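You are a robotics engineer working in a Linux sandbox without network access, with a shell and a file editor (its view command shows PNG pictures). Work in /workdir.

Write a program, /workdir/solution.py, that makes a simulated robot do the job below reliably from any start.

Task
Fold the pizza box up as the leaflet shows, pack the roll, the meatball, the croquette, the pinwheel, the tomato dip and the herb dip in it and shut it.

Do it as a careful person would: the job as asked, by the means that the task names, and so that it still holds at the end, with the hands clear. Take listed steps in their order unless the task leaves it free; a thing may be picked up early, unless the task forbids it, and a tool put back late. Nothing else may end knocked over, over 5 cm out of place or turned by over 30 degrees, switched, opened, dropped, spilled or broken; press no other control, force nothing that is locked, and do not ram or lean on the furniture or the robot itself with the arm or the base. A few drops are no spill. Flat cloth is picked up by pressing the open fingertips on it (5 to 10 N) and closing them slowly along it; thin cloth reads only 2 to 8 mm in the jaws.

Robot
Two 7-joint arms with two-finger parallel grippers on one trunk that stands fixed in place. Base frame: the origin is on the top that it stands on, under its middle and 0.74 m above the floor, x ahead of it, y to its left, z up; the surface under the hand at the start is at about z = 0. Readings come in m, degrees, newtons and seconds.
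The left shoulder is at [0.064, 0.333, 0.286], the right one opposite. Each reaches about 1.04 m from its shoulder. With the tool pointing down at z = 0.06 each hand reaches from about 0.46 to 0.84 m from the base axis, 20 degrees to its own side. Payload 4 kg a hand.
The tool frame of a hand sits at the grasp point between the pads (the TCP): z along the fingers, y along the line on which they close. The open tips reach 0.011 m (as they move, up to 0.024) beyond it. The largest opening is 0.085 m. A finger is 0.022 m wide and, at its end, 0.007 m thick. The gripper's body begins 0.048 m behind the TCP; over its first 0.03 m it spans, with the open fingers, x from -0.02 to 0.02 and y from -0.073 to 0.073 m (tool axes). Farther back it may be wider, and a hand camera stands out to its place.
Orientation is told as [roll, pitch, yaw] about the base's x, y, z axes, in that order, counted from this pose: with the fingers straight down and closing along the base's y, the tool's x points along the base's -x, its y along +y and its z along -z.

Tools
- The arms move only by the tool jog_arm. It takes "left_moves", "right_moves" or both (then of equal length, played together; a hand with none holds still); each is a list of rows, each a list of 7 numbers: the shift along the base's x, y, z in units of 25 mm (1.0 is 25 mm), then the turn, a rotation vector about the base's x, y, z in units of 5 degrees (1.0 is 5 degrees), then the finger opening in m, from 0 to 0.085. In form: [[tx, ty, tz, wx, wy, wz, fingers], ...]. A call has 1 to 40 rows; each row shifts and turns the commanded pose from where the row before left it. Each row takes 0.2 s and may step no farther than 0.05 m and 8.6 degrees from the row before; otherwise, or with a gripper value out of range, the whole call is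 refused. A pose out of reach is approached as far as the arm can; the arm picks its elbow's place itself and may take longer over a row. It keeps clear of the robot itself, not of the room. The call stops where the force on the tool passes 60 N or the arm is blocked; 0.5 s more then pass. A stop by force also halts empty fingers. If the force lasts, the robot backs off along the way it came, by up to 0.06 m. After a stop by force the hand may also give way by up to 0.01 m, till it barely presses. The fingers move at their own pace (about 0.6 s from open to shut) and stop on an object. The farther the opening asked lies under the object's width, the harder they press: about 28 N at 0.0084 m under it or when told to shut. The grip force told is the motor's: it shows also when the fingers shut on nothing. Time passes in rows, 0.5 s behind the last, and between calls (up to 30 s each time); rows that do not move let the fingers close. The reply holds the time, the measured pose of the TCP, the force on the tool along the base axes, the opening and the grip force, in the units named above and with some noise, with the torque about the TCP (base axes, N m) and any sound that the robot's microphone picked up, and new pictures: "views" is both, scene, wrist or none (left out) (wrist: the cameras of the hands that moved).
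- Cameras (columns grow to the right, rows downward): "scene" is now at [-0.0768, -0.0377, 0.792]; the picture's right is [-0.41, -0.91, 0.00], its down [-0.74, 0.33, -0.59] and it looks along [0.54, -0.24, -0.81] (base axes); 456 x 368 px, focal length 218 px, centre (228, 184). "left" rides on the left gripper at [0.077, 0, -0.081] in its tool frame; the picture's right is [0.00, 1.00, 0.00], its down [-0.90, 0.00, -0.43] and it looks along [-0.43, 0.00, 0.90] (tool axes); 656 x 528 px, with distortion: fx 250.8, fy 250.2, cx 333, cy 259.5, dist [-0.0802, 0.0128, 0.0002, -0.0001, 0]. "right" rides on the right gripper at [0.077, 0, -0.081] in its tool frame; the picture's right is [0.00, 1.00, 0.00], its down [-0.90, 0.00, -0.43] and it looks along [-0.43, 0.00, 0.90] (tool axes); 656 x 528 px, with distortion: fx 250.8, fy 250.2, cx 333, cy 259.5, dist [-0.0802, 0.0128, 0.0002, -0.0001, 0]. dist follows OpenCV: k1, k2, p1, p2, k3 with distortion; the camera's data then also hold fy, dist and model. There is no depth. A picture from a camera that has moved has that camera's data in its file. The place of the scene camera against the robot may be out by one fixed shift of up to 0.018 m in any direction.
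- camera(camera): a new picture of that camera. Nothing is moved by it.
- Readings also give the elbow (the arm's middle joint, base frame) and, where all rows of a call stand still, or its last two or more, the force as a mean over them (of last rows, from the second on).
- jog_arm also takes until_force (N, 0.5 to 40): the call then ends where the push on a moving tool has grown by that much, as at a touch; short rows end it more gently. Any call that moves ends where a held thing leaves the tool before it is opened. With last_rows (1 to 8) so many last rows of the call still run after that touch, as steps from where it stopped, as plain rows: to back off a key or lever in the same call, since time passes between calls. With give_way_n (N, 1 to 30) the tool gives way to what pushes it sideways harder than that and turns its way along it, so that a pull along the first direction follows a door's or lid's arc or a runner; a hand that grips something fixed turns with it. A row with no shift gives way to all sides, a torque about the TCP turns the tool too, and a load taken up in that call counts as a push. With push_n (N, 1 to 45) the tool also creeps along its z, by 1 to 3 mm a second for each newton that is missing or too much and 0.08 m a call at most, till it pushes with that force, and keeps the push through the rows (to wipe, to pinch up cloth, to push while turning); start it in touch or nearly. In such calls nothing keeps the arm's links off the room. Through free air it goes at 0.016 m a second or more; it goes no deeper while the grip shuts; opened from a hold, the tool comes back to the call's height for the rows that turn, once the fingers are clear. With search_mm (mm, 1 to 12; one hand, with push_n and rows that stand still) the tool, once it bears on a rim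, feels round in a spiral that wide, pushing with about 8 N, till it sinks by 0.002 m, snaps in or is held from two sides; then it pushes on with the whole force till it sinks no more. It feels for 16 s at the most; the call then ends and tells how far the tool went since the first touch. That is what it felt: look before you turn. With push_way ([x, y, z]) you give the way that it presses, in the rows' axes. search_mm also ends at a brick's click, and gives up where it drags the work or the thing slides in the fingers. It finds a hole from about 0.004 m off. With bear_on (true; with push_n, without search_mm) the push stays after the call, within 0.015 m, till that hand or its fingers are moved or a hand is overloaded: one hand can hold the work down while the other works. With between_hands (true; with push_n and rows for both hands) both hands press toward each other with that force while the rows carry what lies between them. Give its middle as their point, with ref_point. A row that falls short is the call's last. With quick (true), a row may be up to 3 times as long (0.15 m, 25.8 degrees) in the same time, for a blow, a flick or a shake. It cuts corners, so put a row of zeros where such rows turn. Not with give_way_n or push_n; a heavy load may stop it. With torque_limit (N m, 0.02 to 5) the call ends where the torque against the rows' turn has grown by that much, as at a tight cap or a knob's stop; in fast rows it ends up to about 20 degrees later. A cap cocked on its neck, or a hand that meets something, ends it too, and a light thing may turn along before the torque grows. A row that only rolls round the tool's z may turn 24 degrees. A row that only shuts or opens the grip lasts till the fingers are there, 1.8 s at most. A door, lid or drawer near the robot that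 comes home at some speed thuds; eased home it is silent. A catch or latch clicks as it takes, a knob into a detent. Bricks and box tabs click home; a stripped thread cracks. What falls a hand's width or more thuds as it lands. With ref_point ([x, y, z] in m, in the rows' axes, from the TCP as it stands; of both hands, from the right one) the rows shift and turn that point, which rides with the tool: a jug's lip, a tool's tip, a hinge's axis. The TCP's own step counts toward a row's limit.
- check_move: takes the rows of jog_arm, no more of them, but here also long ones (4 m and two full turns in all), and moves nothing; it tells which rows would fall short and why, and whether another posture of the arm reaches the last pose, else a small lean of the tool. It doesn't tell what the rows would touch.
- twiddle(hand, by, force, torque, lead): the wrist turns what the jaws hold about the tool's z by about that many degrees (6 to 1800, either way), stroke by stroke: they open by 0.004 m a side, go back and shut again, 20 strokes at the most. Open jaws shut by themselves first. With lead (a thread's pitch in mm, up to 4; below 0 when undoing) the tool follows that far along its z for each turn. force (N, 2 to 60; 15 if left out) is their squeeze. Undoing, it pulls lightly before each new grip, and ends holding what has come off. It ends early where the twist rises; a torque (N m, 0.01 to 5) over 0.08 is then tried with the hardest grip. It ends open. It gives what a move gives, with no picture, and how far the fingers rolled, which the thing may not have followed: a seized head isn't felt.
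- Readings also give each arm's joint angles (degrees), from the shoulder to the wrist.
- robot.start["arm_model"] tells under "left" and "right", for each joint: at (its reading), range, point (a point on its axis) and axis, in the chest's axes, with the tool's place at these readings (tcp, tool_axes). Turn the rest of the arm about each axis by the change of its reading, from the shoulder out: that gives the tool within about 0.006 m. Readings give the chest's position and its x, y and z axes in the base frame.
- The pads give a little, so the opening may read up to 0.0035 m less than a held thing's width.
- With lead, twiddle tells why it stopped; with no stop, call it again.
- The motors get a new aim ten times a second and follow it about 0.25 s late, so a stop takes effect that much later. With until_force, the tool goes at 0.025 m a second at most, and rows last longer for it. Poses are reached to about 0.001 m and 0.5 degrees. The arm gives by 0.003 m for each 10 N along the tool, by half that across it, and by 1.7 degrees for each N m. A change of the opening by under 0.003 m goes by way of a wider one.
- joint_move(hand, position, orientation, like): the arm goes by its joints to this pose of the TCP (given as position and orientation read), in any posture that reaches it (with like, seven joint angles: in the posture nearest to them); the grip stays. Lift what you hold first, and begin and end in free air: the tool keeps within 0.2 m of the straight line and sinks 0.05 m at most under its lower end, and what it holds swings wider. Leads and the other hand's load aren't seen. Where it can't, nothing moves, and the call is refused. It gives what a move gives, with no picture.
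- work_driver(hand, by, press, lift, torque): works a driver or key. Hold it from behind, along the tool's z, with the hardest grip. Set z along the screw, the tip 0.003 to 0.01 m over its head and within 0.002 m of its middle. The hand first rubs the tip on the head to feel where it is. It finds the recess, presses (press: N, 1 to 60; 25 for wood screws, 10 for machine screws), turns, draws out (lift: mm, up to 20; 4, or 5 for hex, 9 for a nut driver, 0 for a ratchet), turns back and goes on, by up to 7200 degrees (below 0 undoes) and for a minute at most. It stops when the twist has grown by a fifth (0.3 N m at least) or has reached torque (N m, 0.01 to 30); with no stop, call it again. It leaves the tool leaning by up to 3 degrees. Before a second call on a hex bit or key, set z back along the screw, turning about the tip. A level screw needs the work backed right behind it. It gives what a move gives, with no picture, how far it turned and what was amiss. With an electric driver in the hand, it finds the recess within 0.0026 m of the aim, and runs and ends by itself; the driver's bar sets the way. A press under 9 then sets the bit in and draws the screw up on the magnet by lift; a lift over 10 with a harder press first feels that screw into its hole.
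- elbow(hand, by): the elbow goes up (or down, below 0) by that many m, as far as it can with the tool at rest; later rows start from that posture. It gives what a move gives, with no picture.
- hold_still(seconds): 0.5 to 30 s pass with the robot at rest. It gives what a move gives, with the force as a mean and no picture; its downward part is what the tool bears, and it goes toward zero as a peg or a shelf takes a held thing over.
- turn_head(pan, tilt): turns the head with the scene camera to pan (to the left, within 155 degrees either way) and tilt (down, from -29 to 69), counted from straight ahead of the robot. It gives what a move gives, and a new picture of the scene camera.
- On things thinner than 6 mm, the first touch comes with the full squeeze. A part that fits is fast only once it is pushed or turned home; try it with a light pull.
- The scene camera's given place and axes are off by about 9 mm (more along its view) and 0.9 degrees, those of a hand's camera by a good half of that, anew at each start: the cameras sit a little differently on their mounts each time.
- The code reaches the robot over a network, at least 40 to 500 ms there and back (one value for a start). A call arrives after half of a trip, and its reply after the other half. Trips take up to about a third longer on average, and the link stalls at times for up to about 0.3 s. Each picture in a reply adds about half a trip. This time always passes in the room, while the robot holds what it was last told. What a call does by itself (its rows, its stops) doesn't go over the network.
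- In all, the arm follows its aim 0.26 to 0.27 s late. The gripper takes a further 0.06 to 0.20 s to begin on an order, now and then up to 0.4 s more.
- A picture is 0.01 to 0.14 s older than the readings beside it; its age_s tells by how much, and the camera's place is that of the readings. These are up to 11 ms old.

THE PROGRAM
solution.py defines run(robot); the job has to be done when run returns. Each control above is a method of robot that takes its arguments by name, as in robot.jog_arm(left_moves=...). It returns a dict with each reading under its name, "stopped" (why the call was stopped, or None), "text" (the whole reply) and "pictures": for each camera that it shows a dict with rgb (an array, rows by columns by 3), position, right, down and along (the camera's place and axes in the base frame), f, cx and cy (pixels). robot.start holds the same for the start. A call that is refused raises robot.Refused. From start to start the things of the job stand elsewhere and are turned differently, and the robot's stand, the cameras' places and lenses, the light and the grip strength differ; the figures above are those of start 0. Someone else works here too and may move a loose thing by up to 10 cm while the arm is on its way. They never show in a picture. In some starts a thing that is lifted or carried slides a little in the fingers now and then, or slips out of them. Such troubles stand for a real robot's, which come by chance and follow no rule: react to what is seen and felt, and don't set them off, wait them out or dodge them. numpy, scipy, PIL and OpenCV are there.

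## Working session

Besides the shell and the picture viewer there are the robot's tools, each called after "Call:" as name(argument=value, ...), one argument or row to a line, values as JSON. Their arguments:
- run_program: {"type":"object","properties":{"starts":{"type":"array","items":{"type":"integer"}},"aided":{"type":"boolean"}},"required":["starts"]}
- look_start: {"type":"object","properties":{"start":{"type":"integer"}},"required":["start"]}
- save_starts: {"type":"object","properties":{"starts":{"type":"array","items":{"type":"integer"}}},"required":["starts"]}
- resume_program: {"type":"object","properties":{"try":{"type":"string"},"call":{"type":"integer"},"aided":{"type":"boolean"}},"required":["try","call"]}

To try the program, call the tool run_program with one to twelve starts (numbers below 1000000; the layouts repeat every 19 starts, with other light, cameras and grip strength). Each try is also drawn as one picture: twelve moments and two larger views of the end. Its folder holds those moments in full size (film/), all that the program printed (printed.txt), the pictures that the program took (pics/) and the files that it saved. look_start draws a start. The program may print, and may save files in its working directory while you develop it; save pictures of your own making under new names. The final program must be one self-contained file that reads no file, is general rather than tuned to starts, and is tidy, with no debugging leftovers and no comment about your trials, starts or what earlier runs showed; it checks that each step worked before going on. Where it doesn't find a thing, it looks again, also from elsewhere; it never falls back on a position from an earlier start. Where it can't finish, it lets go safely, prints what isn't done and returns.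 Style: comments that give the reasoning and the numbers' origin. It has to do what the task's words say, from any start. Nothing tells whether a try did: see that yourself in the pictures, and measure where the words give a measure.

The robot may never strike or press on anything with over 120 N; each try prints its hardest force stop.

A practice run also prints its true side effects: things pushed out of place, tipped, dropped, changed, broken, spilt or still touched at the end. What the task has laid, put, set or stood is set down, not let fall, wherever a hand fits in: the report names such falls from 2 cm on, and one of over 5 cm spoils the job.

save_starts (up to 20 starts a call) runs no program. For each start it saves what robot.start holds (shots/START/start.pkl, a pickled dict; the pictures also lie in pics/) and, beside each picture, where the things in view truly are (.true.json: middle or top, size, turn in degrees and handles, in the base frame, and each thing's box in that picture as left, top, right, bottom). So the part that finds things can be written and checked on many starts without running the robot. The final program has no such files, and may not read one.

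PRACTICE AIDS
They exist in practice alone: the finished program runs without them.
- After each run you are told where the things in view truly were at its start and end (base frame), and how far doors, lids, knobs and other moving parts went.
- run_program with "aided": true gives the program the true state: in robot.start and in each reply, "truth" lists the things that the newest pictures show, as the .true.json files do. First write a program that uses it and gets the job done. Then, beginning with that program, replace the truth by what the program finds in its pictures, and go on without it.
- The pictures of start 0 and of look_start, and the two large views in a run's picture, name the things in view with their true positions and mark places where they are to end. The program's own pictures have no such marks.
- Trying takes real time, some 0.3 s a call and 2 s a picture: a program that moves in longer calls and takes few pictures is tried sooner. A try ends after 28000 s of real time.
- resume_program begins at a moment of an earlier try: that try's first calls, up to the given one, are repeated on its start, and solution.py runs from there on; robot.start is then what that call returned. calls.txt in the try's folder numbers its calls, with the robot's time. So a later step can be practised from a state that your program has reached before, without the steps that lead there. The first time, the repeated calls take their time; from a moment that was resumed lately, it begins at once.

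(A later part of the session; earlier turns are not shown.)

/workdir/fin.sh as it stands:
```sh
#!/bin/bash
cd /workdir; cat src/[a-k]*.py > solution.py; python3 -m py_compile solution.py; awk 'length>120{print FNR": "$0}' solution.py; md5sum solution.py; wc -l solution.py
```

Call:
run_program(
  starts=[108,201,254,275,223,213,103,112],
  aided=true,
)

```text
start 108: the program ran to its end; ended at 1777 s after 804 calls; force stops 0; side effects: none; picture: runs/078_start108/film.png
truly, at the start (base frame, m): pizza box middle [0.336, -0.41, 0.002], turned 98.0 degrees; roll middle [0.154, -0.715, 0.019], turned -112.0 degrees; pizza box inside top [0.334, -0.411, 0.003], turned 98.0 degrees; meatball middle [0.223, -0.736, 0.019], turned -112.0 degrees; croquette middle [0.177, -0.639, 0.017], turned -112.0 degrees; pinwheel middle [0.246, -0.66, 0.014], turned -112.0 degrees; tomato dip middle [0.304, -0.141, 0.015], turned -159.0 degrees; herb dip middle [0.024, -0.138, 0.015], turned 136.0 degrees; pizza box leaflet middle [-0.094, -0.658, 0.133], turned 84.0 degrees; baking tray middle [0.2, -0.688, 0.006], turned -17.0 degrees; pizza box right front ear middle [0.416, -0.281, 0.002], turned to 0.0 degrees (shut 90.0, open 0.0); pizza box left lid wing middle [0.163, -0.544, 0.002], turned to 0.0 degrees (shut 90.0, open 0.0); pin wheel middle [0.3, 0.06, 0.006], turned -79.0 degrees; pizza box left back ear middle [0.258, -0.539, 0.002], turned to 0.0 degrees (shut 90.0, open 0.0); pin wheel middle [0.3, 0.15, 0.006], turned -90.0 degrees; pizza box inner wall middle [0.477, -0.39, 0.002], turned to -0.0 degrees (shut 90.0, open 0.0)
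truly, at the end (base frame, m): pizza box inside top [0.381, -0.09, 0.003], turned 151.0 degrees; pizza box wall top middle [0.417, -0.024, 0.042], turned to 87.9 degrees (shut 90.0, open 0.0); pizza box lid middle [0.379, -0.093, 0.038], turned to 92.1 degrees (shut 90.0, open 0.0); pizza box inner wall middle [0.415, -0.028, 0.022], turned to 91.0 degrees (shut 90.0, open 0.0); pizza box front wall middle [0.419, -0.022, 0.022], turned to 89.2 degrees (shut 90.0, open 0.0); pizza box lid flap middle [0.412, -0.033, 0.019], turned to 97.8 degrees (shut 90.0, open 0.0); pizza box left lid wing middle [0.461, -0.136, 0.023], turned to 87.1 degrees (shut 90.0, open 0.0); pizza box right lid wing middle [0.299, -0.046, 0.023], turned to 87.2 degrees (shut 90.0, open 0.0); pizza box left side middle [0.466, -0.136, 0.022], turned to 89.4 degrees (shut 90.0, open 0.0); pizza box right side middle [0.297, -0.042, 0.022], turned to 89.8 degrees (shut 90.0, open 0.0); pizza box back wall middle [0.344, -0.156, 0.022], turned to 90.6 degrees (shut 90.0, open 0.0); pin wheel middle [0.3, 0.06, 0.006], turned -79.0 degrees; pin wheel middle [0.21, 0.06, 0.006], turned -57.0 degrees; pin wheel middle [0.3, 0.15, 0.006], turned -90.0 degrees; pin wheel middle [0.21, 0.15, 0.006], turned -68.0 degrees; wheel spacer middle [0.325, 0.24, 0.005], turned -90.0 degrees
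truly, parts that move: pizza box right front ear turns from 90 (shut) to 0 (open) degrees: 0 at the start, -76.4 to 172 on the way, 89.5 at the end; pizza box left lid wing turns from 90 (shut) to 0 (open) degrees: 0 at the start, 0 to 90.1 on the way, 87.1 at the end; pizza box left back ear turns from 90 (shut) to 0 (open) degrees: 0 at the start, -77.6 to 171.9 on the way, 91.2 at the end; pizza box inner wall turns from 90 (shut) to 0 (open) degrees: -0 at the start, -1.4 to 109.7 on the way, 91 at the end; pizza box front wall turns from 90 (shut) to 0 (open) degrees: -0 at the start, -0.1 to 90.8 on the way, 89.2 at the end; pizza box back wall turns from 90 (shut) to 0 (open) degrees: -0 at the start, -0.6 to 91.2 on the way, 90.6 at the end; pizza box right side turns from 90 (shut) to 0 (open) degrees: 0 at the start, -0.1 to 159.9 on the way, 89.8 at the end; pizza box wall top turns from 90 (shut) to 0 (open) degrees: -0 at the start, -0 to 99.2 on the way, 87.9 at the end
Trying again: a wing came down on the wall

start 201: the program ran to its end; ended at 1579 s after 804 calls; force stops 0; side effects: none; picture: runs/078_start201/film.png
truly, at the start (base frame, m): pizza box middle [0.195, -0.081, 0.002], turned -107.0 degrees; roll middle [0.205, 0.095, 0.019], turned -23.0 degrees; pizza box inside top [0.197, -0.082, 0.003], turned -107.0 degrees; meatball middle [0.227, 0.164, 0.019], turned -23.0 degrees; croquette middle [0.129, 0.119, 0.017], turned -23.0 degrees; pinwheel middle [0.151, 0.188, 0.014], turned -23.0 degrees; tomato dip middle [0.204, -0.409, 0.015], turned 6.0 degrees; herb dip middle [0.278, -0.312, 0.015], turned -162.0 degrees; pizza box lid flap middle [0.459, -0.161, 0.002], turned to 0.0 degrees (shut 90.0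, open 0.0); pizza box right lid wing middle [0.347, -0.239, 0.002], turned to 0.0 degrees (shut 90.0, open 0.0); pizza box leaflet middle [0.494, 0.236, 0.133], turned -99.0 degrees; pizza box lid middle [0.375, -0.136, 0.002], turned to 0.0 degrees (shut 90.0, open 0.0); pizza box left back ear middle [0.321, 0.002, 0.002], turned to 0.0 degrees (shut 90.0, open 0.0); pizza box left lid wing middle [0.409, -0.034, 0.002], turned to 0.0 degrees (shut 90.0, open 0.0); pizza box left side middle [0.229, 0.03, 0.002], turned to 0.0 degrees (shut 90.0, open 0.0); pizza box right back ear middle [0.253, -0.22, 0.002], turned to 0.0 degrees (shut 90.0, open 0.0)
truly, at the end (base frame, m): pizza box inside top [0.405, -0.149, 0.003], turned 150.0 degrees; pizza box wall top middle [0.442, -0.083, 0.042], turned to 82.8 degrees (shut 90.0, open 0.0); pizza box lid middle [0.403, -0.151, 0.038], turned to 92.2 degrees (shut 90.0, open 0.0); pizza box inner wall middle [0.44, -0.087, 0.023], turned to 96.1 degrees (shut 90.0, open 0.0); pizza box front wall middle [0.444, -0.081, 0.022], turned to 89.3 degrees (shut 90.0, open 0.0); pizza box lid flap middle [0.437, -0.092, 0.019], turned to 98.1 degrees (shut 90.0, open 0.0); pizza box right lid wing middle [0.324, -0.103, 0.023], turned to 87.2 degrees (shut 90.0, open 0.0); pizza box left lid wing middle [0.484, -0.196, 0.023], turned to 87.3 degrees (shut 90.0, open 0.0); pizza box right side middle [0.322, -0.099, 0.022], turned to 89.3 degrees (shut 90.0, open 0.0); pizza box left side middle [0.489, -0.195, 0.022], turned to 90.1 degrees (shut 90.0, open 0.0); pizza box back wall middle [0.367, -0.213, 0.022], turned to 90.6 degrees (shut 90.0, open 0.0); pizza box leaflet middle [0.494, 0.236, 0.133], turned -99.0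 degrees; pin wheel middle [0.28, -0.51, 0.006], turned 145.0 degrees; baking tray middle [0.178, 0.142, 0.006], turned 72.0 degrees; pin wheel middle [0.28, -0.6, 0.006], turned 134.0 degrees
truly, parts that move: pizza box lid flap turns from 90 (shut) to 0 (open) degrees: 0 at the start, 0 to 172 on the way, 98.1 at the end; pizza box right lid wing turns from 90 (shut) to 0 (open) degrees: 0 at the start, 0 to 97.9 on the way, 87.2 at the end; pizza box lid turns from 90 (shut) to 0 (open) degrees: 0 at the start, -0.3 to 92.2 on the way, 92.2 at the end; pizza box left back ear turns from 90 (shut) to 0 (open) degrees: 0 at the start, -78.9 to 172 on the way, 90.1 at the end; pizza box left lid wing turns from 90 (shut) to 0 (open) degrees: 0 at the start, 0 to 100 on the way, 87.3 at the end; pizza box left side turns from 90 (shut) to 0 (open) degrees: 0 at the start, 0 to 160.9 on the way, 90.1 at the end; pizza box right back ear turns from 90 (shut) to 0 (open) degrees: 0 at the start, -75.9 to 172 on the way, 90.9 at the end; pizza box back wall turns from 90 (shut) to 0 (open) degrees: -0 at the start, -0.2 to 90.7 on the way, 90.6 at the end

start 254: the program ran to its end; ended at 1617 s after 815 calls; force stops 0; side effects: none; picture: runs/078_start254/film.png
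truly, at the start (base frame, m): pizza box middle [0.232, 0.353, 0.002], turned -94.0 degrees; roll middle [0.184, 0.697, 0.019], turned 27.0 degrees; pizza box inside top [0.234, 0.353, 0.003], turned -94.0 degrees; meatball middle [0.146, 0.758, 0.019], turned 27.0 degrees; croquette middle [0.116, 0.655, 0.017], turned 27.0 degrees; pinwheel middle [0.078, 0.716, 0.014], turned 27.0 degrees; tomato dip middle [0.112, 0.14, 0.015], turned -15.0 degrees; herb dip middle [0.254, 0.128, 0.015], turned 18.0 degrees; pizza box left lid wing middle [0.43, 0.445, 0.002], turned to 0.0 degrees (shut 90.0, open 0.0); pizza box leaflet middle [0.367, 0.786, 0.133], turned -94.0 degrees; pizza box left back ear middle [0.336, 0.462, 0.002], turned to 0.0 degrees (shut 90.0, open 0.0); pin wheel middle [0.28, -0.01, 0.006], turned 145.0 degrees; pizza box lid middle [0.42, 0.339, 0.002], turned to 0.0 degrees (shut 90.0, open 0.0); pizza box lid flap middle [0.507, 0.332, 0.002], turned to 0.0 degrees (shut 90.0, open 0.0); pizza box left side middle [0.241, 0.469, 0.002], turned to 0.0 degrees (shut 90.0, open 0.0); pin wheel middle [0.28, -0.1, 0.006], turned 134.0 degrees
truly, at the end (base frame, m): pizza box inside top [0.443, 0.129, 0.003], turned 37.0 degrees; pizza box wall top middle [0.487, 0.069, 0.042], turned to 90.9 degrees (shut 90.0, open 0.0); pizza box lid middle [0.441, 0.131, 0.038], turned to 92.1 degrees (shut 90.0, open 0.0); pizza box inner wall middle [0.485, 0.072, 0.022], turned to 88.1 degrees (shut 90.0, open 0.0); pizza box front wall middle [0.489, 0.066, 0.022], turned to 89.2 degrees (shut 90.0, open 0.0); pizza box lid flap middle [0.482, 0.076, 0.019], turned to 97.3 degrees (shut 90.0, open 0.0); pizza box right lid wing middle [0.516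, 0.185, 0.023], turned to 87.2 degrees (shut 90.0, open 0.0); pizza box left lid wing middle [0.368, 0.074, 0.023], turned to 87.2 degrees (shut 90.0, open 0.0); pizza box right side middle [0.521, 0.185, 0.022], turned to 89.9 degrees (shut 90.0, open 0.0); pizza box left side middle [0.366, 0.07, 0.022], turned to 89.5 degrees (shut 90.0, open 0.0); pizza box back wall middle [0.398, 0.189, 0.022], turned to 90.6 degrees (shut 90.0, open 0.0); pin wheel middle [0.28, -0.01, 0.006], turned 145.0 degrees; pin wheel middle [0.28, -0.1, 0.006], turned 134.0 degrees; pin wheel middle [0.19, -0.01, 0.006], turned 123.0 degrees; dough docker leaflet middle [0.499, -0.26, 0.133], turned -90.0 degrees; pin wheel middle [0.19, -0.1, 0.006], turned 112.0 degrees
truly, parts that move: pizza box left lid wing turns from 90 (shut) to 0 (open) degrees: 0 at the start, 0 to 97.5 on the way, 87.2 at the end; pizza box left back ear turns from 90 (shut) to 0 (open) degrees: 0 at the start, -75.1 to 170.6 on the way, 88.7 at the end; pizza box lid turns from 90 (shut) to 0 (open) degrees: 0 at the start, -0.2 to 92.1 on the way, 92.1 at the end; pizza box lid flap turns from 90 (shut) to 0 (open) degrees: 0 at the start, -0.1 to 172 on the way, 97.3 at the end; pizza box left side turns from 90 (shut) to 0 (open) degrees: 0 at the start, -0.1 to 159.7 on the way, 89.5 at the end; pizza box back wall turns from 90 (shut) to 0 (open) degrees: -0 at the start, -0.7 to 90.7 on the way, 90.6 at the end; pizza box right back ear turns from 90 (shut) to 0 (open) degrees: 0 at the start, -78.9 to 172 on the way, 90.9 at the end; pizza box right lid wing turns from 90 (shut) to 0 (open) degrees: 0 at the start, 0 to 89.4 on the way, 87.2 at the end
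Trying again: a move was stopped: stopped in row 14 (left hand): the held thing left the tool; the commanded pose is now the measured one

start 275: the program ran to its end; ended at 1768 s after 791 calls; force stops 0; side effects: none; picture: runs/078_start275/film.png
truly, at the start (base frame, m): pizza box middle [0.255, -0.318, 0.002], turned 62.0 degrees; roll middle [0.244, -0.571, 0.019], turned 54.0 degrees; pizza box inside top [0.254, -0.318, 0.003], turned 62.0 degrees; meatball middle [0.182, -0.534, 0.019], turned 54.0 degrees; croquette middle [0.204, -0.64, 0.017], turned 54.0 degrees; pinwheel middle [0.142, -0.603, 0.014], turned 54.0 degrees; tomato dip middle [0.289, -0.106, 0.015], turned -108.0 degrees; herb dip middle [0.277, -0.027, 0.015], turned -110.0 degrees; pizza box leaflet middle [-0.071, -0.641, 0.133], turned 98.0 degrees; pin wheel middle [0.3, 0.11, 0.006], turned -79.0 degrees; pizza box right side middle [0.311, -0.216, 0.002], turned to 0.0 degrees (shut 90.0, open 0.0); pizza box right back ear middle [0.226, -0.17, 0.002], turned to 0.0 degrees (shut 90.0, open 0.0); pin wheel middle [0.21, 0.11, 0.006], turned -57.0 degrees; pizza box right front ear middle [0.397, -0.262, 0.002], turned to 0.0 degrees (shut 90.0, open 0.0); pin wheel middle [0.3, 0.2, 0.006], turned -90.0 degrees; pizza box right lid wing middle [0.138, -0.134, 0.002], turned to 0.0 degrees (shut 90.0, open 0.0)
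truly, at the end (base frame, m): pizza box inside top [0.364, -0.073, 0.003], turned 154.0 degrees; pizza box wall top middle [0.397, -0.005, 0.042], turned to 88.7 degrees (shut 90.0, open 0.0); pizza box lid middle [0.363, -0.076, 0.038], turned to 92.2 degrees (shut 90.0, open 0.0); pizza box inner wall middle [0.396, -0.009, 0.022], turned to 90.3 degrees (shut 90.0, open 0.0); pizza box front wall middle [0.399, -0.002, 0.022], turned to 89.2 degrees (shut 90.0, open 0.0); pizza box lid flap middle [0.393, -0.015, 0.019], turned to 99.9 degrees (shut 90.0, open 0.0); pizza box left lid wing middle [0.447, -0.115, 0.023], turned to 87.2 degrees (shut 90.0, open 0.0); pizza box left side middle [0.452, -0.114, 0.022], turned to 89.9 degrees (shut 90.0, open 0.0); pizza box right side middle [0.278, -0.029, 0.022], turned to 90.0 degrees (shut 90.0, open 0.0); pizza box back wall middle [0.332, -0.14, 0.022], turned to 90.6 degrees (shut 90.0, open 0.0); pin wheel middle [0.3, 0.11, 0.006], turned -79.0 degrees; pin wheel middle [0.21, 0.11, 0.006], turned -57.0 degrees; pin wheel middle [0.3, 0.2, 0.006], turned -90.0 degrees; pin wheel middle [0.21, 0.2, 0.006], turned -68.0 degrees; pin wheel middle [0.12, 0.11, 0.006], turned -35.0 degrees; pin wheel middle [0.12, 0.2, 0.006], turned -46.0 degrees
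truly, parts that move: pizza box right side turns from 90 (shut) to 0 (open) degrees: 0 at the start, 0 to 160.3 on the way, 90 at the end; pizza box right back ear turns from 90 (shut) to 0 (open) degrees: 0 at the start, -77.3 to 172 on the way, 91.6 at the end; pizza box right front ear turns from 90 (shut) to 0 (open) degrees: 0 at the start, -77.4 to 172 on the way, 89.5 at the end; pizza box right lid wing turns from 90 (shut) to 0 (open) degrees: 0 at the start, 0 to 97.3 on the way, 87.3 at the end; pizza box wall top turns from 90 (shut) to 0 (open) degrees: -0 at the start, -0 to 99.1 on the way, 88.7 at the end; pizza box inner wall turns from 90 (shut) to 0 (open) degrees: 0 at the start, -1.4 to 109.9 on the way, 90.3 at the end; pizza box front wall turns from 90 (shut) to 0 (open) degrees: -0 at the start, -0.1 to 90.9 on the way, 89.2 at the end; pizza box left front ear turns from 90 (shut) to 0 (open) degrees: 0 at the start, -77.3 to 172 on the way, 89.5 at the end

start 223: the program ran to its end; ended at 1538 s after 799 calls; force stops 0; side effects: none; picture: runs/078_start223/film.png
truly, at the start (base frame, m): pizza box middle [0.275, 0.352, 0.002], turned -95.0 degrees; roll middle [0.127, 0.751, 0.019], turned 108.0 degrees; pizza box inside top [0.277, 0.352, 0.003], turned -95.0 degrees; meatball middle [0.06, 0.723, 0.019], turned 108.0 degrees; croquette middle [0.158, 0.677, 0.017], turned 108.0 degrees; pinwheel middle [0.091, 0.649, 0.014], turned 108.0 degrees; tomato dip middle [0.079, 0.134, 0.015], turned -37.0 degrees; herb dip middle [0.253, 0.109, 0.015], turned -15.0 degrees; pin wheel middle [0.28, -0.01, 0.006], turned 145.0 degrees; baking tray middle [0.109, 0.7, 0.006], turned -157.0 degrees; pin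 wheel middle [0.28, -0.1, 0.006], turned 134.0 degrees; pizza box right back ear middle [0.361, 0.228, 0.002], turned to 0.0 degrees (shut 90.0, open 0.0); pin wheel middle [0.19, -0.01, 0.006], turned 123.0 degrees; pizza box right lid wing middle [0.456, 0.229, 0.002], turned to 0.0 degrees (shut 90.0, open 0.0); pizza box right side middle [0.265, 0.236, 0.002], turned to 0.0 degrees (shut 90.0, open 0.0); pin wheel middle [0.19, -0.1, 0.006], turned 112.0 degrees
truly, at the end (base frame, m): pizza box middle [0.471, 0.171, 0.002], turned 36.0 degrees; pizza box inside top [0.47, 0.172, 0.003], turned 36.0 degrees; pizza box wall top middle [0.514, 0.111, 0.042], turned to 82.1 degrees (shut 90.0, open 0.0); pizza box lid middle [0.468, 0.175, 0.038], turned to 92.2 degrees (shut 90.0, open 0.0); pizza box inner wall middle [0.512, 0.115, 0.023], turned to 96.8 degrees (shut 90.0, open 0.0); pizza box front wall middle [0.516, 0.109, 0.022], turned to 89.3 degrees (shut 90.0, open 0.0); pizza box lid flap middle [0.508, 0.119, 0.019], turned to 98.0 degrees (shut 90.0, open 0.0); pizza box left lid wing middle [0.394, 0.118, 0.023], turned to 87.2 degrees (shut 90.0, open 0.0); pizza box left side middle [0.392, 0.114, 0.022], turned to 89.3 degrees (shut 90.0, open 0.0); pizza box right side middle [0.549, 0.228, 0.022], turned to 89.3 degrees (shut 90.0, open 0.0); pizza box back wall middle [0.425, 0.232, 0.022], turned to 90.6 degrees (shut 90.0, open 0.0); pizza box left back ear middle [0.368, 0.186, 0.022], turned to 90.0 degrees (shut 90.0, open 0.0); pin wheel middle [0.28, -0.01, 0.006], turned 145.0 degrees; pin wheel middle [0.28, -0.1, 0.006], turned 134.0 degrees; pin wheel middle [0.19, -0.01, 0.006], turned 123.0 degrees; pin wheel middle [0.19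, -0.1, 0.006], turned 112.0 degrees
truly, parts that move: pizza box right back ear turns from 90 (shut) to 0 (open) degrees: 0 at the start, -76.1 to 168.1 on the way, 90 at the end; pizza box right lid wing turns from 90 (shut) to 0 (open) degrees: 0 at the start, 0 to 88.4 on the way, 85.9 at the end; pizza box right side turns from 90 (shut) to 0 (open) degrees: 0 at the start, 0 to 160 on the way, 89.3 at the end; pizza box back wall turns from 90 (shut) to 0 (open) degrees: -0 at the start, -0.2 to 90.6 on the way, 90.6 at the end; pizza box left back ear turns from 90 (shut) to 0 (open) degrees: 0 at the start, -76.4 to 172 on the way, 90 at the end; pizza box left side turns from 90 (shut) to 0 (open) degrees: 0 at the start, -0.1 to 160.1 on the way, 89.3 at the end; pizza box lid turns from 90 (shut) to 0 (open) degrees: 0 at the start, -0.1 to 92.2 on the way, 92.2 at the end; pizza box left lid wing turns from 90 (shut) to 0 (open) degrees: 0 at the start, 0 to 101 on the way, 87.2 at the end

start 213: the program ran to its end; ended at 1813 s after 883 calls; force stops 0; side effects: none; picture: runs/078_start213/film.png
truly, at the start (base frame, m): pizza box middle [0.223, 0.418, 0.002], turned 75.0 degrees; roll middle [0.143, 0.697, 0.019], turned 161.0 degrees; pizza box inside top [0.221, 0.419, 0.003], turned 75.0 degrees; meatball middle [0.126, 0.627, 0.019], turned 161.0 degrees; croquette middle [0.221, 0.677, 0.017], turned 161.0 degrees; pinwheel middle [0.203, 0.607, 0.014], turned 161.0 degrees; tomato dip middle [0.025, 0.167, 0.015], turned 137.0 degrees; herb dip middle [0.288, 0.133, 0.015], turned 169.0 degrees; pin wheel middle [0.28, -0.01, 0.006], turned 145.0 degrees; pizza box right lid wing middle [0.066, 0.571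, 0.002], turned to 0.0 degrees (shut 90.0, open 0.0); baking tray middle [0.173, 0.652, 0.006], turned -104.0 degrees; pin wheel middle [0.28, -0.1, 0.006], turned 134.0 degrees; pizza box right back ear middle [0.16, 0.556, 0.002], turned to 0.0 degrees (shut 90.0, open 0.0); pin wheel middle [0.19, -0.01, 0.006], turned 123.0 degrees; pizza box lid middle [0.041, 0.467, 0.002], turned to 0.0 degrees (shut 90.0, open 0.0); pizza box lid flap middle [-0.043, 0.49, 0.002], turned to 0.0 degrees (shut 90.0, open 0.0)
truly, at the end (base frame, m): pizza box inside top [0.423, 0.128, 0.003], turned 74.0 degrees; pizza box wall top middle [0.495, 0.107, 0.042], turned to 84.0 degrees (shut 90.0, open 0.0); pizza box lid middle [0.42, 0.129, 0.038], turned to 92.2 degrees (shut 90.0, open 0.0); pizza box inner wall middle [0.492, 0.108, 0.023], turned to 95.0 degrees (shut 90.0, open 0.0); pizza box front wall middle [0.498, 0.106, 0.022], turned to 89.3 degrees (shut 90.0, open 0.0); pizza box lid flap middle [0.486, 0.11, 0.019], turned to 98.3 degrees (shut 90.0, open 0.0); pizza box right lid wing middle [0.448, 0.217, 0.023], turned to 87.2 degrees (shut 90.0, open 0.0); pizza box left lid wing middle [0.396, 0.039, 0.023], turned to 87.2 degrees (shut 90.0, open 0.0); pizza box right side middle [0.452, 0.22, 0.022], turned to 89.3 degrees (shut 90.0, open 0.0); pizza box left side middle [0.397, 0.035, 0.022], turned to 89.9 degrees (shut 90.0, open 0.0); pizza box back wall middle [0.351, 0.149, 0.022], turned to 90.6 degrees (shut 90.0, open 0.0); pin wheel middle [0.28, -0.01, 0.006], turned 145.0 degrees; pin wheel middle [0.28, -0.1, 0.006], turned 134.0 degrees; pin wheel middle [0.19, -0.01, 0.006], turned 123.0 degrees; pin wheel middle [0.19, -0.1, 0.006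], turned 112.0 degrees; dough docker leaflet middle [0.499, -0.26, 0.133], turned -90.0 degrees
truly, parts that move: pizza box right lid wing turns from 90 (shut) to 0 (open) degrees: 0 at the start, 0 to 98 on the way, 87.2 at the end; pizza box right back ear turns from 90 (shut) to 0 (open) degrees: 0 at the start, -78.9 to 171.5 on the way, 91 at the end; pizza box lid turns from 90 (shut) to 0 (open) degrees: 0 at the start, -0.3 to 92.2 on the way, 92.2 at the end; pizza box lid flap turns from 90 (shut) to 0 (open) degrees: 0 at the start, -0.1 to 172 on the way, 98.3 at the end; pizza box wall top turns from 90 (shut) to 0 (open) degrees: -0 at the start, -0 to 99.3 on the way, 84 at the end; pizza box front wall turns from 90 (shut) to 0 (open) degrees: -0 at the start, -0.1 to 90.8 on the way, 89.3 at the end; pizza box inner wall turns from 90 (shut) to 0 (open) degrees: 0 at the start, -1.4 to 109.7 on the way, 95 at the end; pizza box right front ear turns from 90 (shut) to 0 (open) degrees: 0 at the start, -78.9 to 172 on the way, 89.5 at the end

start 103: the program ran to its end; ended at 1630 s after 814 calls; force stops 0; side effects: none; picture: runs/078_start103/film.png
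truly, at the start (base frame, m): pizza box middle [0.193, 0.066, 0.002], turned 74.0 degrees; roll middle [0.233, -0.247, 0.019], turned -4.0 degrees; pizza box inside top [0.191, 0.066, 0.003], turned 74.0 degrees; meatball middle [0.232, -0.175, 0.019], turned -4.0 degrees; croquette middle [0.153, -0.248, 0.017], turned -4.0 degrees; pinwheel middle [0.152, -0.176, 0.014], turned -4.0 degrees; tomato dip middle [0.187, 0.311, 0.015], turned 104.0 degrees; herb dip middle [0.232, 0.407, 0.015], turned 86.0 degrees; pizza box right front ear middle [0.319, 0.152, 0.002], turned to 0.0 degrees (shut 90.0, open 0.0); pizza box left front ear middle [0.256, -0.073, 0.002], turned to 0.0 degrees (shut 90.0, open 0.0); pizza box inner wall middle [0.331, 0.027, 0.002], turned to -0.0 degrees (shut 90.0, open 0.0); pizza box wall top middle [0.309, 0.034, 0.002], turned to -0.0 degrees (shut 90.0, open 0.0); pizza box front wall middle [0.286, 0.04, 0.002], turned to -0.0 degrees (shut 90.0, open 0.0); pizza box right side middle [0.224, 0.178, 0.002], turned to 0.0 degrees (shut 90.0, open 0.0); baking tray middle [0.193, -0.212, 0.006], turned 91.0 degrees; pizza box left side middle [0.162, -0.046, 0.002], turned to 0.0 degrees (shut 90.0, open 0.0)
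truly, at the end (base frame, m): pizza box inside top [0.258, 0.042, 0.003], turned -2.0 degrees; pizza box wall top middle [0.255, -0.033, 0.042], turned to 85.0 degrees (shut 90.0, open 0.0); pizza box lid middle [0.258, 0.045, 0.038], turned to 92.2 degrees (shut 90.0, open 0.0); pizza box inner wall middle [0.255, -0.029, 0.023], turned to 93.9 degrees (shut 90.0, open 0.0); pizza box front wall middle [0.255, -0.036, 0.022], turned to 89.3 degrees (shut 90.0, open 0.0); pizza box lid flap middle [0.256, -0.023, 0.019], turned to 98.1 degrees (shut 90.0, open 0.0); pizza box right lid wing middle [0.35, 0.041, 0.023], turned to 87.2 degrees (shut 90.0, open 0.0); pizza box left lid wing middle [0.165, 0.046, 0.023], turned to 87.2 degrees (shut 90.0, open 0.0); pizza box right side middle [0.354, 0.038, 0.022], turned to 89.6 degrees (shut 90.0, open 0.0); pizza box left side middle [0.161, 0.044, 0.022], turned to 89.6 degrees (shut 90.0, open 0.0); pizza box back wall middle [0.26, 0.117, 0.022], turned to 90.6 degrees (shut 90.0, open 0.0); baking tray middle [0.193, -0.212, 0.006], turned 91.0 degrees
truly, parts that move: pizza box right front ear turns from 90 (shut) to 0 (open) degrees: 0 at the start, -76.4 to 172 on the way, 90 at the end; pizza box left front ear turns from 90 (shut) to 0 (open) degrees: 0 at the start, -75.7 to 171.3 on the way, 89.5 at the end; pizza box inner wall turns from 90 (shut) to 0 (open) degrees: -0 at the start, -1.4 to 108.6 on the way, 93.9 at the end; pizza box wall top turns from 90 (shut) to 0 (open) degrees: -0 at the start, -0 to 98.5 on the way, 85 at the end; pizza box front wall turns from 90 (shut) to 0 (open) degrees: -0 at the start, -0 to 90.8 on the way, 89.3 at the end; pizza box right side turns from 90 (shut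) to 0 (open) degrees: 0 at the start, 0 to 160.1 on the way, 89.6 at the end; pizza box left side turns from 90 (shut) to 0 (open) degrees: 0 at the start, 0 to 159.9 on the way, 89.6 at the end; pizza box left back ear turns from 90 (shut) to 0 (open) degrees: 0 at the start, -75.6 to 171.4 on the way, 90.6 at the end

start 112: the program ran to its end; ended at 1554 s after 794 calls; force stops 0; side effects: none; picture: runs/078_start112/film.png
truly, at the start (base frame, m): pizza box middle [0.24, -0.305, 0.002], turned 121.0 degrees; roll middle [0.348, -0.679, 0.019], turned -20.0 degrees; pizza box inside top [0.238, -0.306, 0.003], turned 121.0 degrees; meatball middle [0.367, -0.609, 0.019], turned -20.0 degrees; croquette middle [0.271, -0.658, 0.017], turned -20.0 degrees; pinwheel middle [0.29, -0.588, 0.014], turned -20.0 degrees; tomato dip middle [0.362, -0.007, 0.015], turned 10.0 degrees; herb dip middle [0.12, -0.059, 0.015], turned 151.0 degrees; baking tray middle [0.319, -0.633, 0.006], turned 75.0 degrees; pizza box leaflet middle [-0.071, -0.66, 0.133], turned 105.0 degrees; pizza box inner wall middle [0.363, -0.232, 0.002], turned to 0.0 degrees (shut 90.0, open 0.0); pizza box wall top middle [0.343, -0.243, 0.002], turned to -0.0 degrees (shut 90.0, open 0.0); pizza box left lid wing middle [0.131, -0.495, 0.002], turned to 0.0 degrees (shut 90.0, open 0.0); pizza box right front ear middle [0.265, -0.155, 0.002], turned to 0.0 degrees (shut 90.0, open 0.0); pizza box front wall middle [0.323, -0.255, 0.002], turned to -0.0 degrees (shut 90.0, open 0.0); pin wheel middle [0.3, 0.11, 0.006], turned -79.0 degrees
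truly, at the end (base frame, m): pizza box inside top [0.327, -0.034, 0.003], turned -177.0 degrees; pizza box wall top middle [0.323, 0.041, 0.042], turned to 85.2 degrees (shut 90.0, open 0.0); pizza box lid middle [0.327, -0.037, 0.038], turned to 92.2 degrees (shut 90.0, open 0.0); pizza box inner wall middle [0.323, 0.038, 0.023], turned to 93.8 degrees (shut 90.0, open 0.0); pizza box front wall middle [0.323, 0.045, 0.022], turned to 89.3 degrees (shut 90.0, open 0.0); pizza box left lid wing middle [0.419, -0.03, 0.023], turned to 87.2 degrees (shut 90.0, open 0.0); pizza box right lid wing middle [0.234, -0.039, 0.023], turned to 87.2 degrees (shut 90.0, open 0.0); pizza box left side middle [0.423, -0.027, 0.022], turned to 89.9 degrees (shut 90.0, open 0.0); pizza box right side middle [0.23, -0.037, 0.022], turned to 89.4 degrees (shut 90.0, open 0.0); pizza box back wall middle [0.33, -0.108, 0.022], turned to 90.5 degrees (shut 90.0, open 0.0); pin wheel middle [0.3, 0.11, 0.006], turned -79.0 degrees; pin wheel middle [0.21, 0.11, 0.006], turned -57.0 degrees; pin wheel middle [0.3, 0.2, 0.006], turned -90.0 degrees; pin wheel middle [0.21, 0.2, 0.006], turned -68.0 degrees; pin wheel middle [0.12, 0.11, 0.006], turned -35.0 degrees; pin wheel middle [0.12, 0.2, 0.006], turned -46.0 degrees
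truly, parts that move: pizza box inner wall turns from 90 (shut) to 0 (open) degrees: 0 at the start, -1.5 to 109.8 on the way, 93.8 at the end; pizza box wall top turns from 90 (shut) to 0 (open) degrees: -0 at the start, -0 to 98.8 on the way, 85.2 at the end; pizza box left lid wing turns from 90 (shut) to 0 (open) degrees: 0 at the start, 0 to 90.6 on the way, 87.2 at the end; pizza box right front ear turns from 90 (shut) to 0 (open) degrees: 0 at the start, -76.2 to 170.7 on the way, 89.5 at the end; pizza box front wall turns from 90 (shut) to 0 (open) degrees: -0 at the start, -0.1 to 90.8 on the way, 89.3 at the end; pizza box left side turns from 90 (shut) to 0 (open) degrees: 0 at the start, 0 to 160.6 on the way, 89.9 at the end; pizza box left front ear turns from 90 (shut) to 0 (open) degrees: 0 at the start, -78.4 to 172 on the way, 89.5 at the end; pizza box left back ear turns from 90 (shut) to 0 (open) degrees: 0 at the start, -78.4 to 172 on the way, 90.4 at the end
```

```bash
cd /workdir && ./fin.sh && wc -l solution.py && head -30 solution.py && cp solution.py final_v2.py
```

```text
db30a0daea399dd60953981bd6658e1e  solution.py
2277 solution.py
2277 solution.py
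"""Fold a pizza box from its flat blank, pack six things in it and shut it.

Lengths are in mm, angles in degrees and forces in N throughout.
"""
import itertools
import re
from collections import namedtuple

import cv2
import numpy as np
from scipy import ndimage, sparse
from scipy.linalg import block_diag
from scipy.optimize import linear_sum_assignment
from scipy.sparse.csgraph import dijkstra
from scipy.spatial.transform import Rotation


class Failed(Exception):
    """A step did not work."""


class Blocked(Failed):
    """There is no free way for an arm."""


# ---------------------------------------------------------------- geometry

HANDS = ("left", "right")
OTHER = {"left": "right", "right": "left"}
OPEN = 85.0
```

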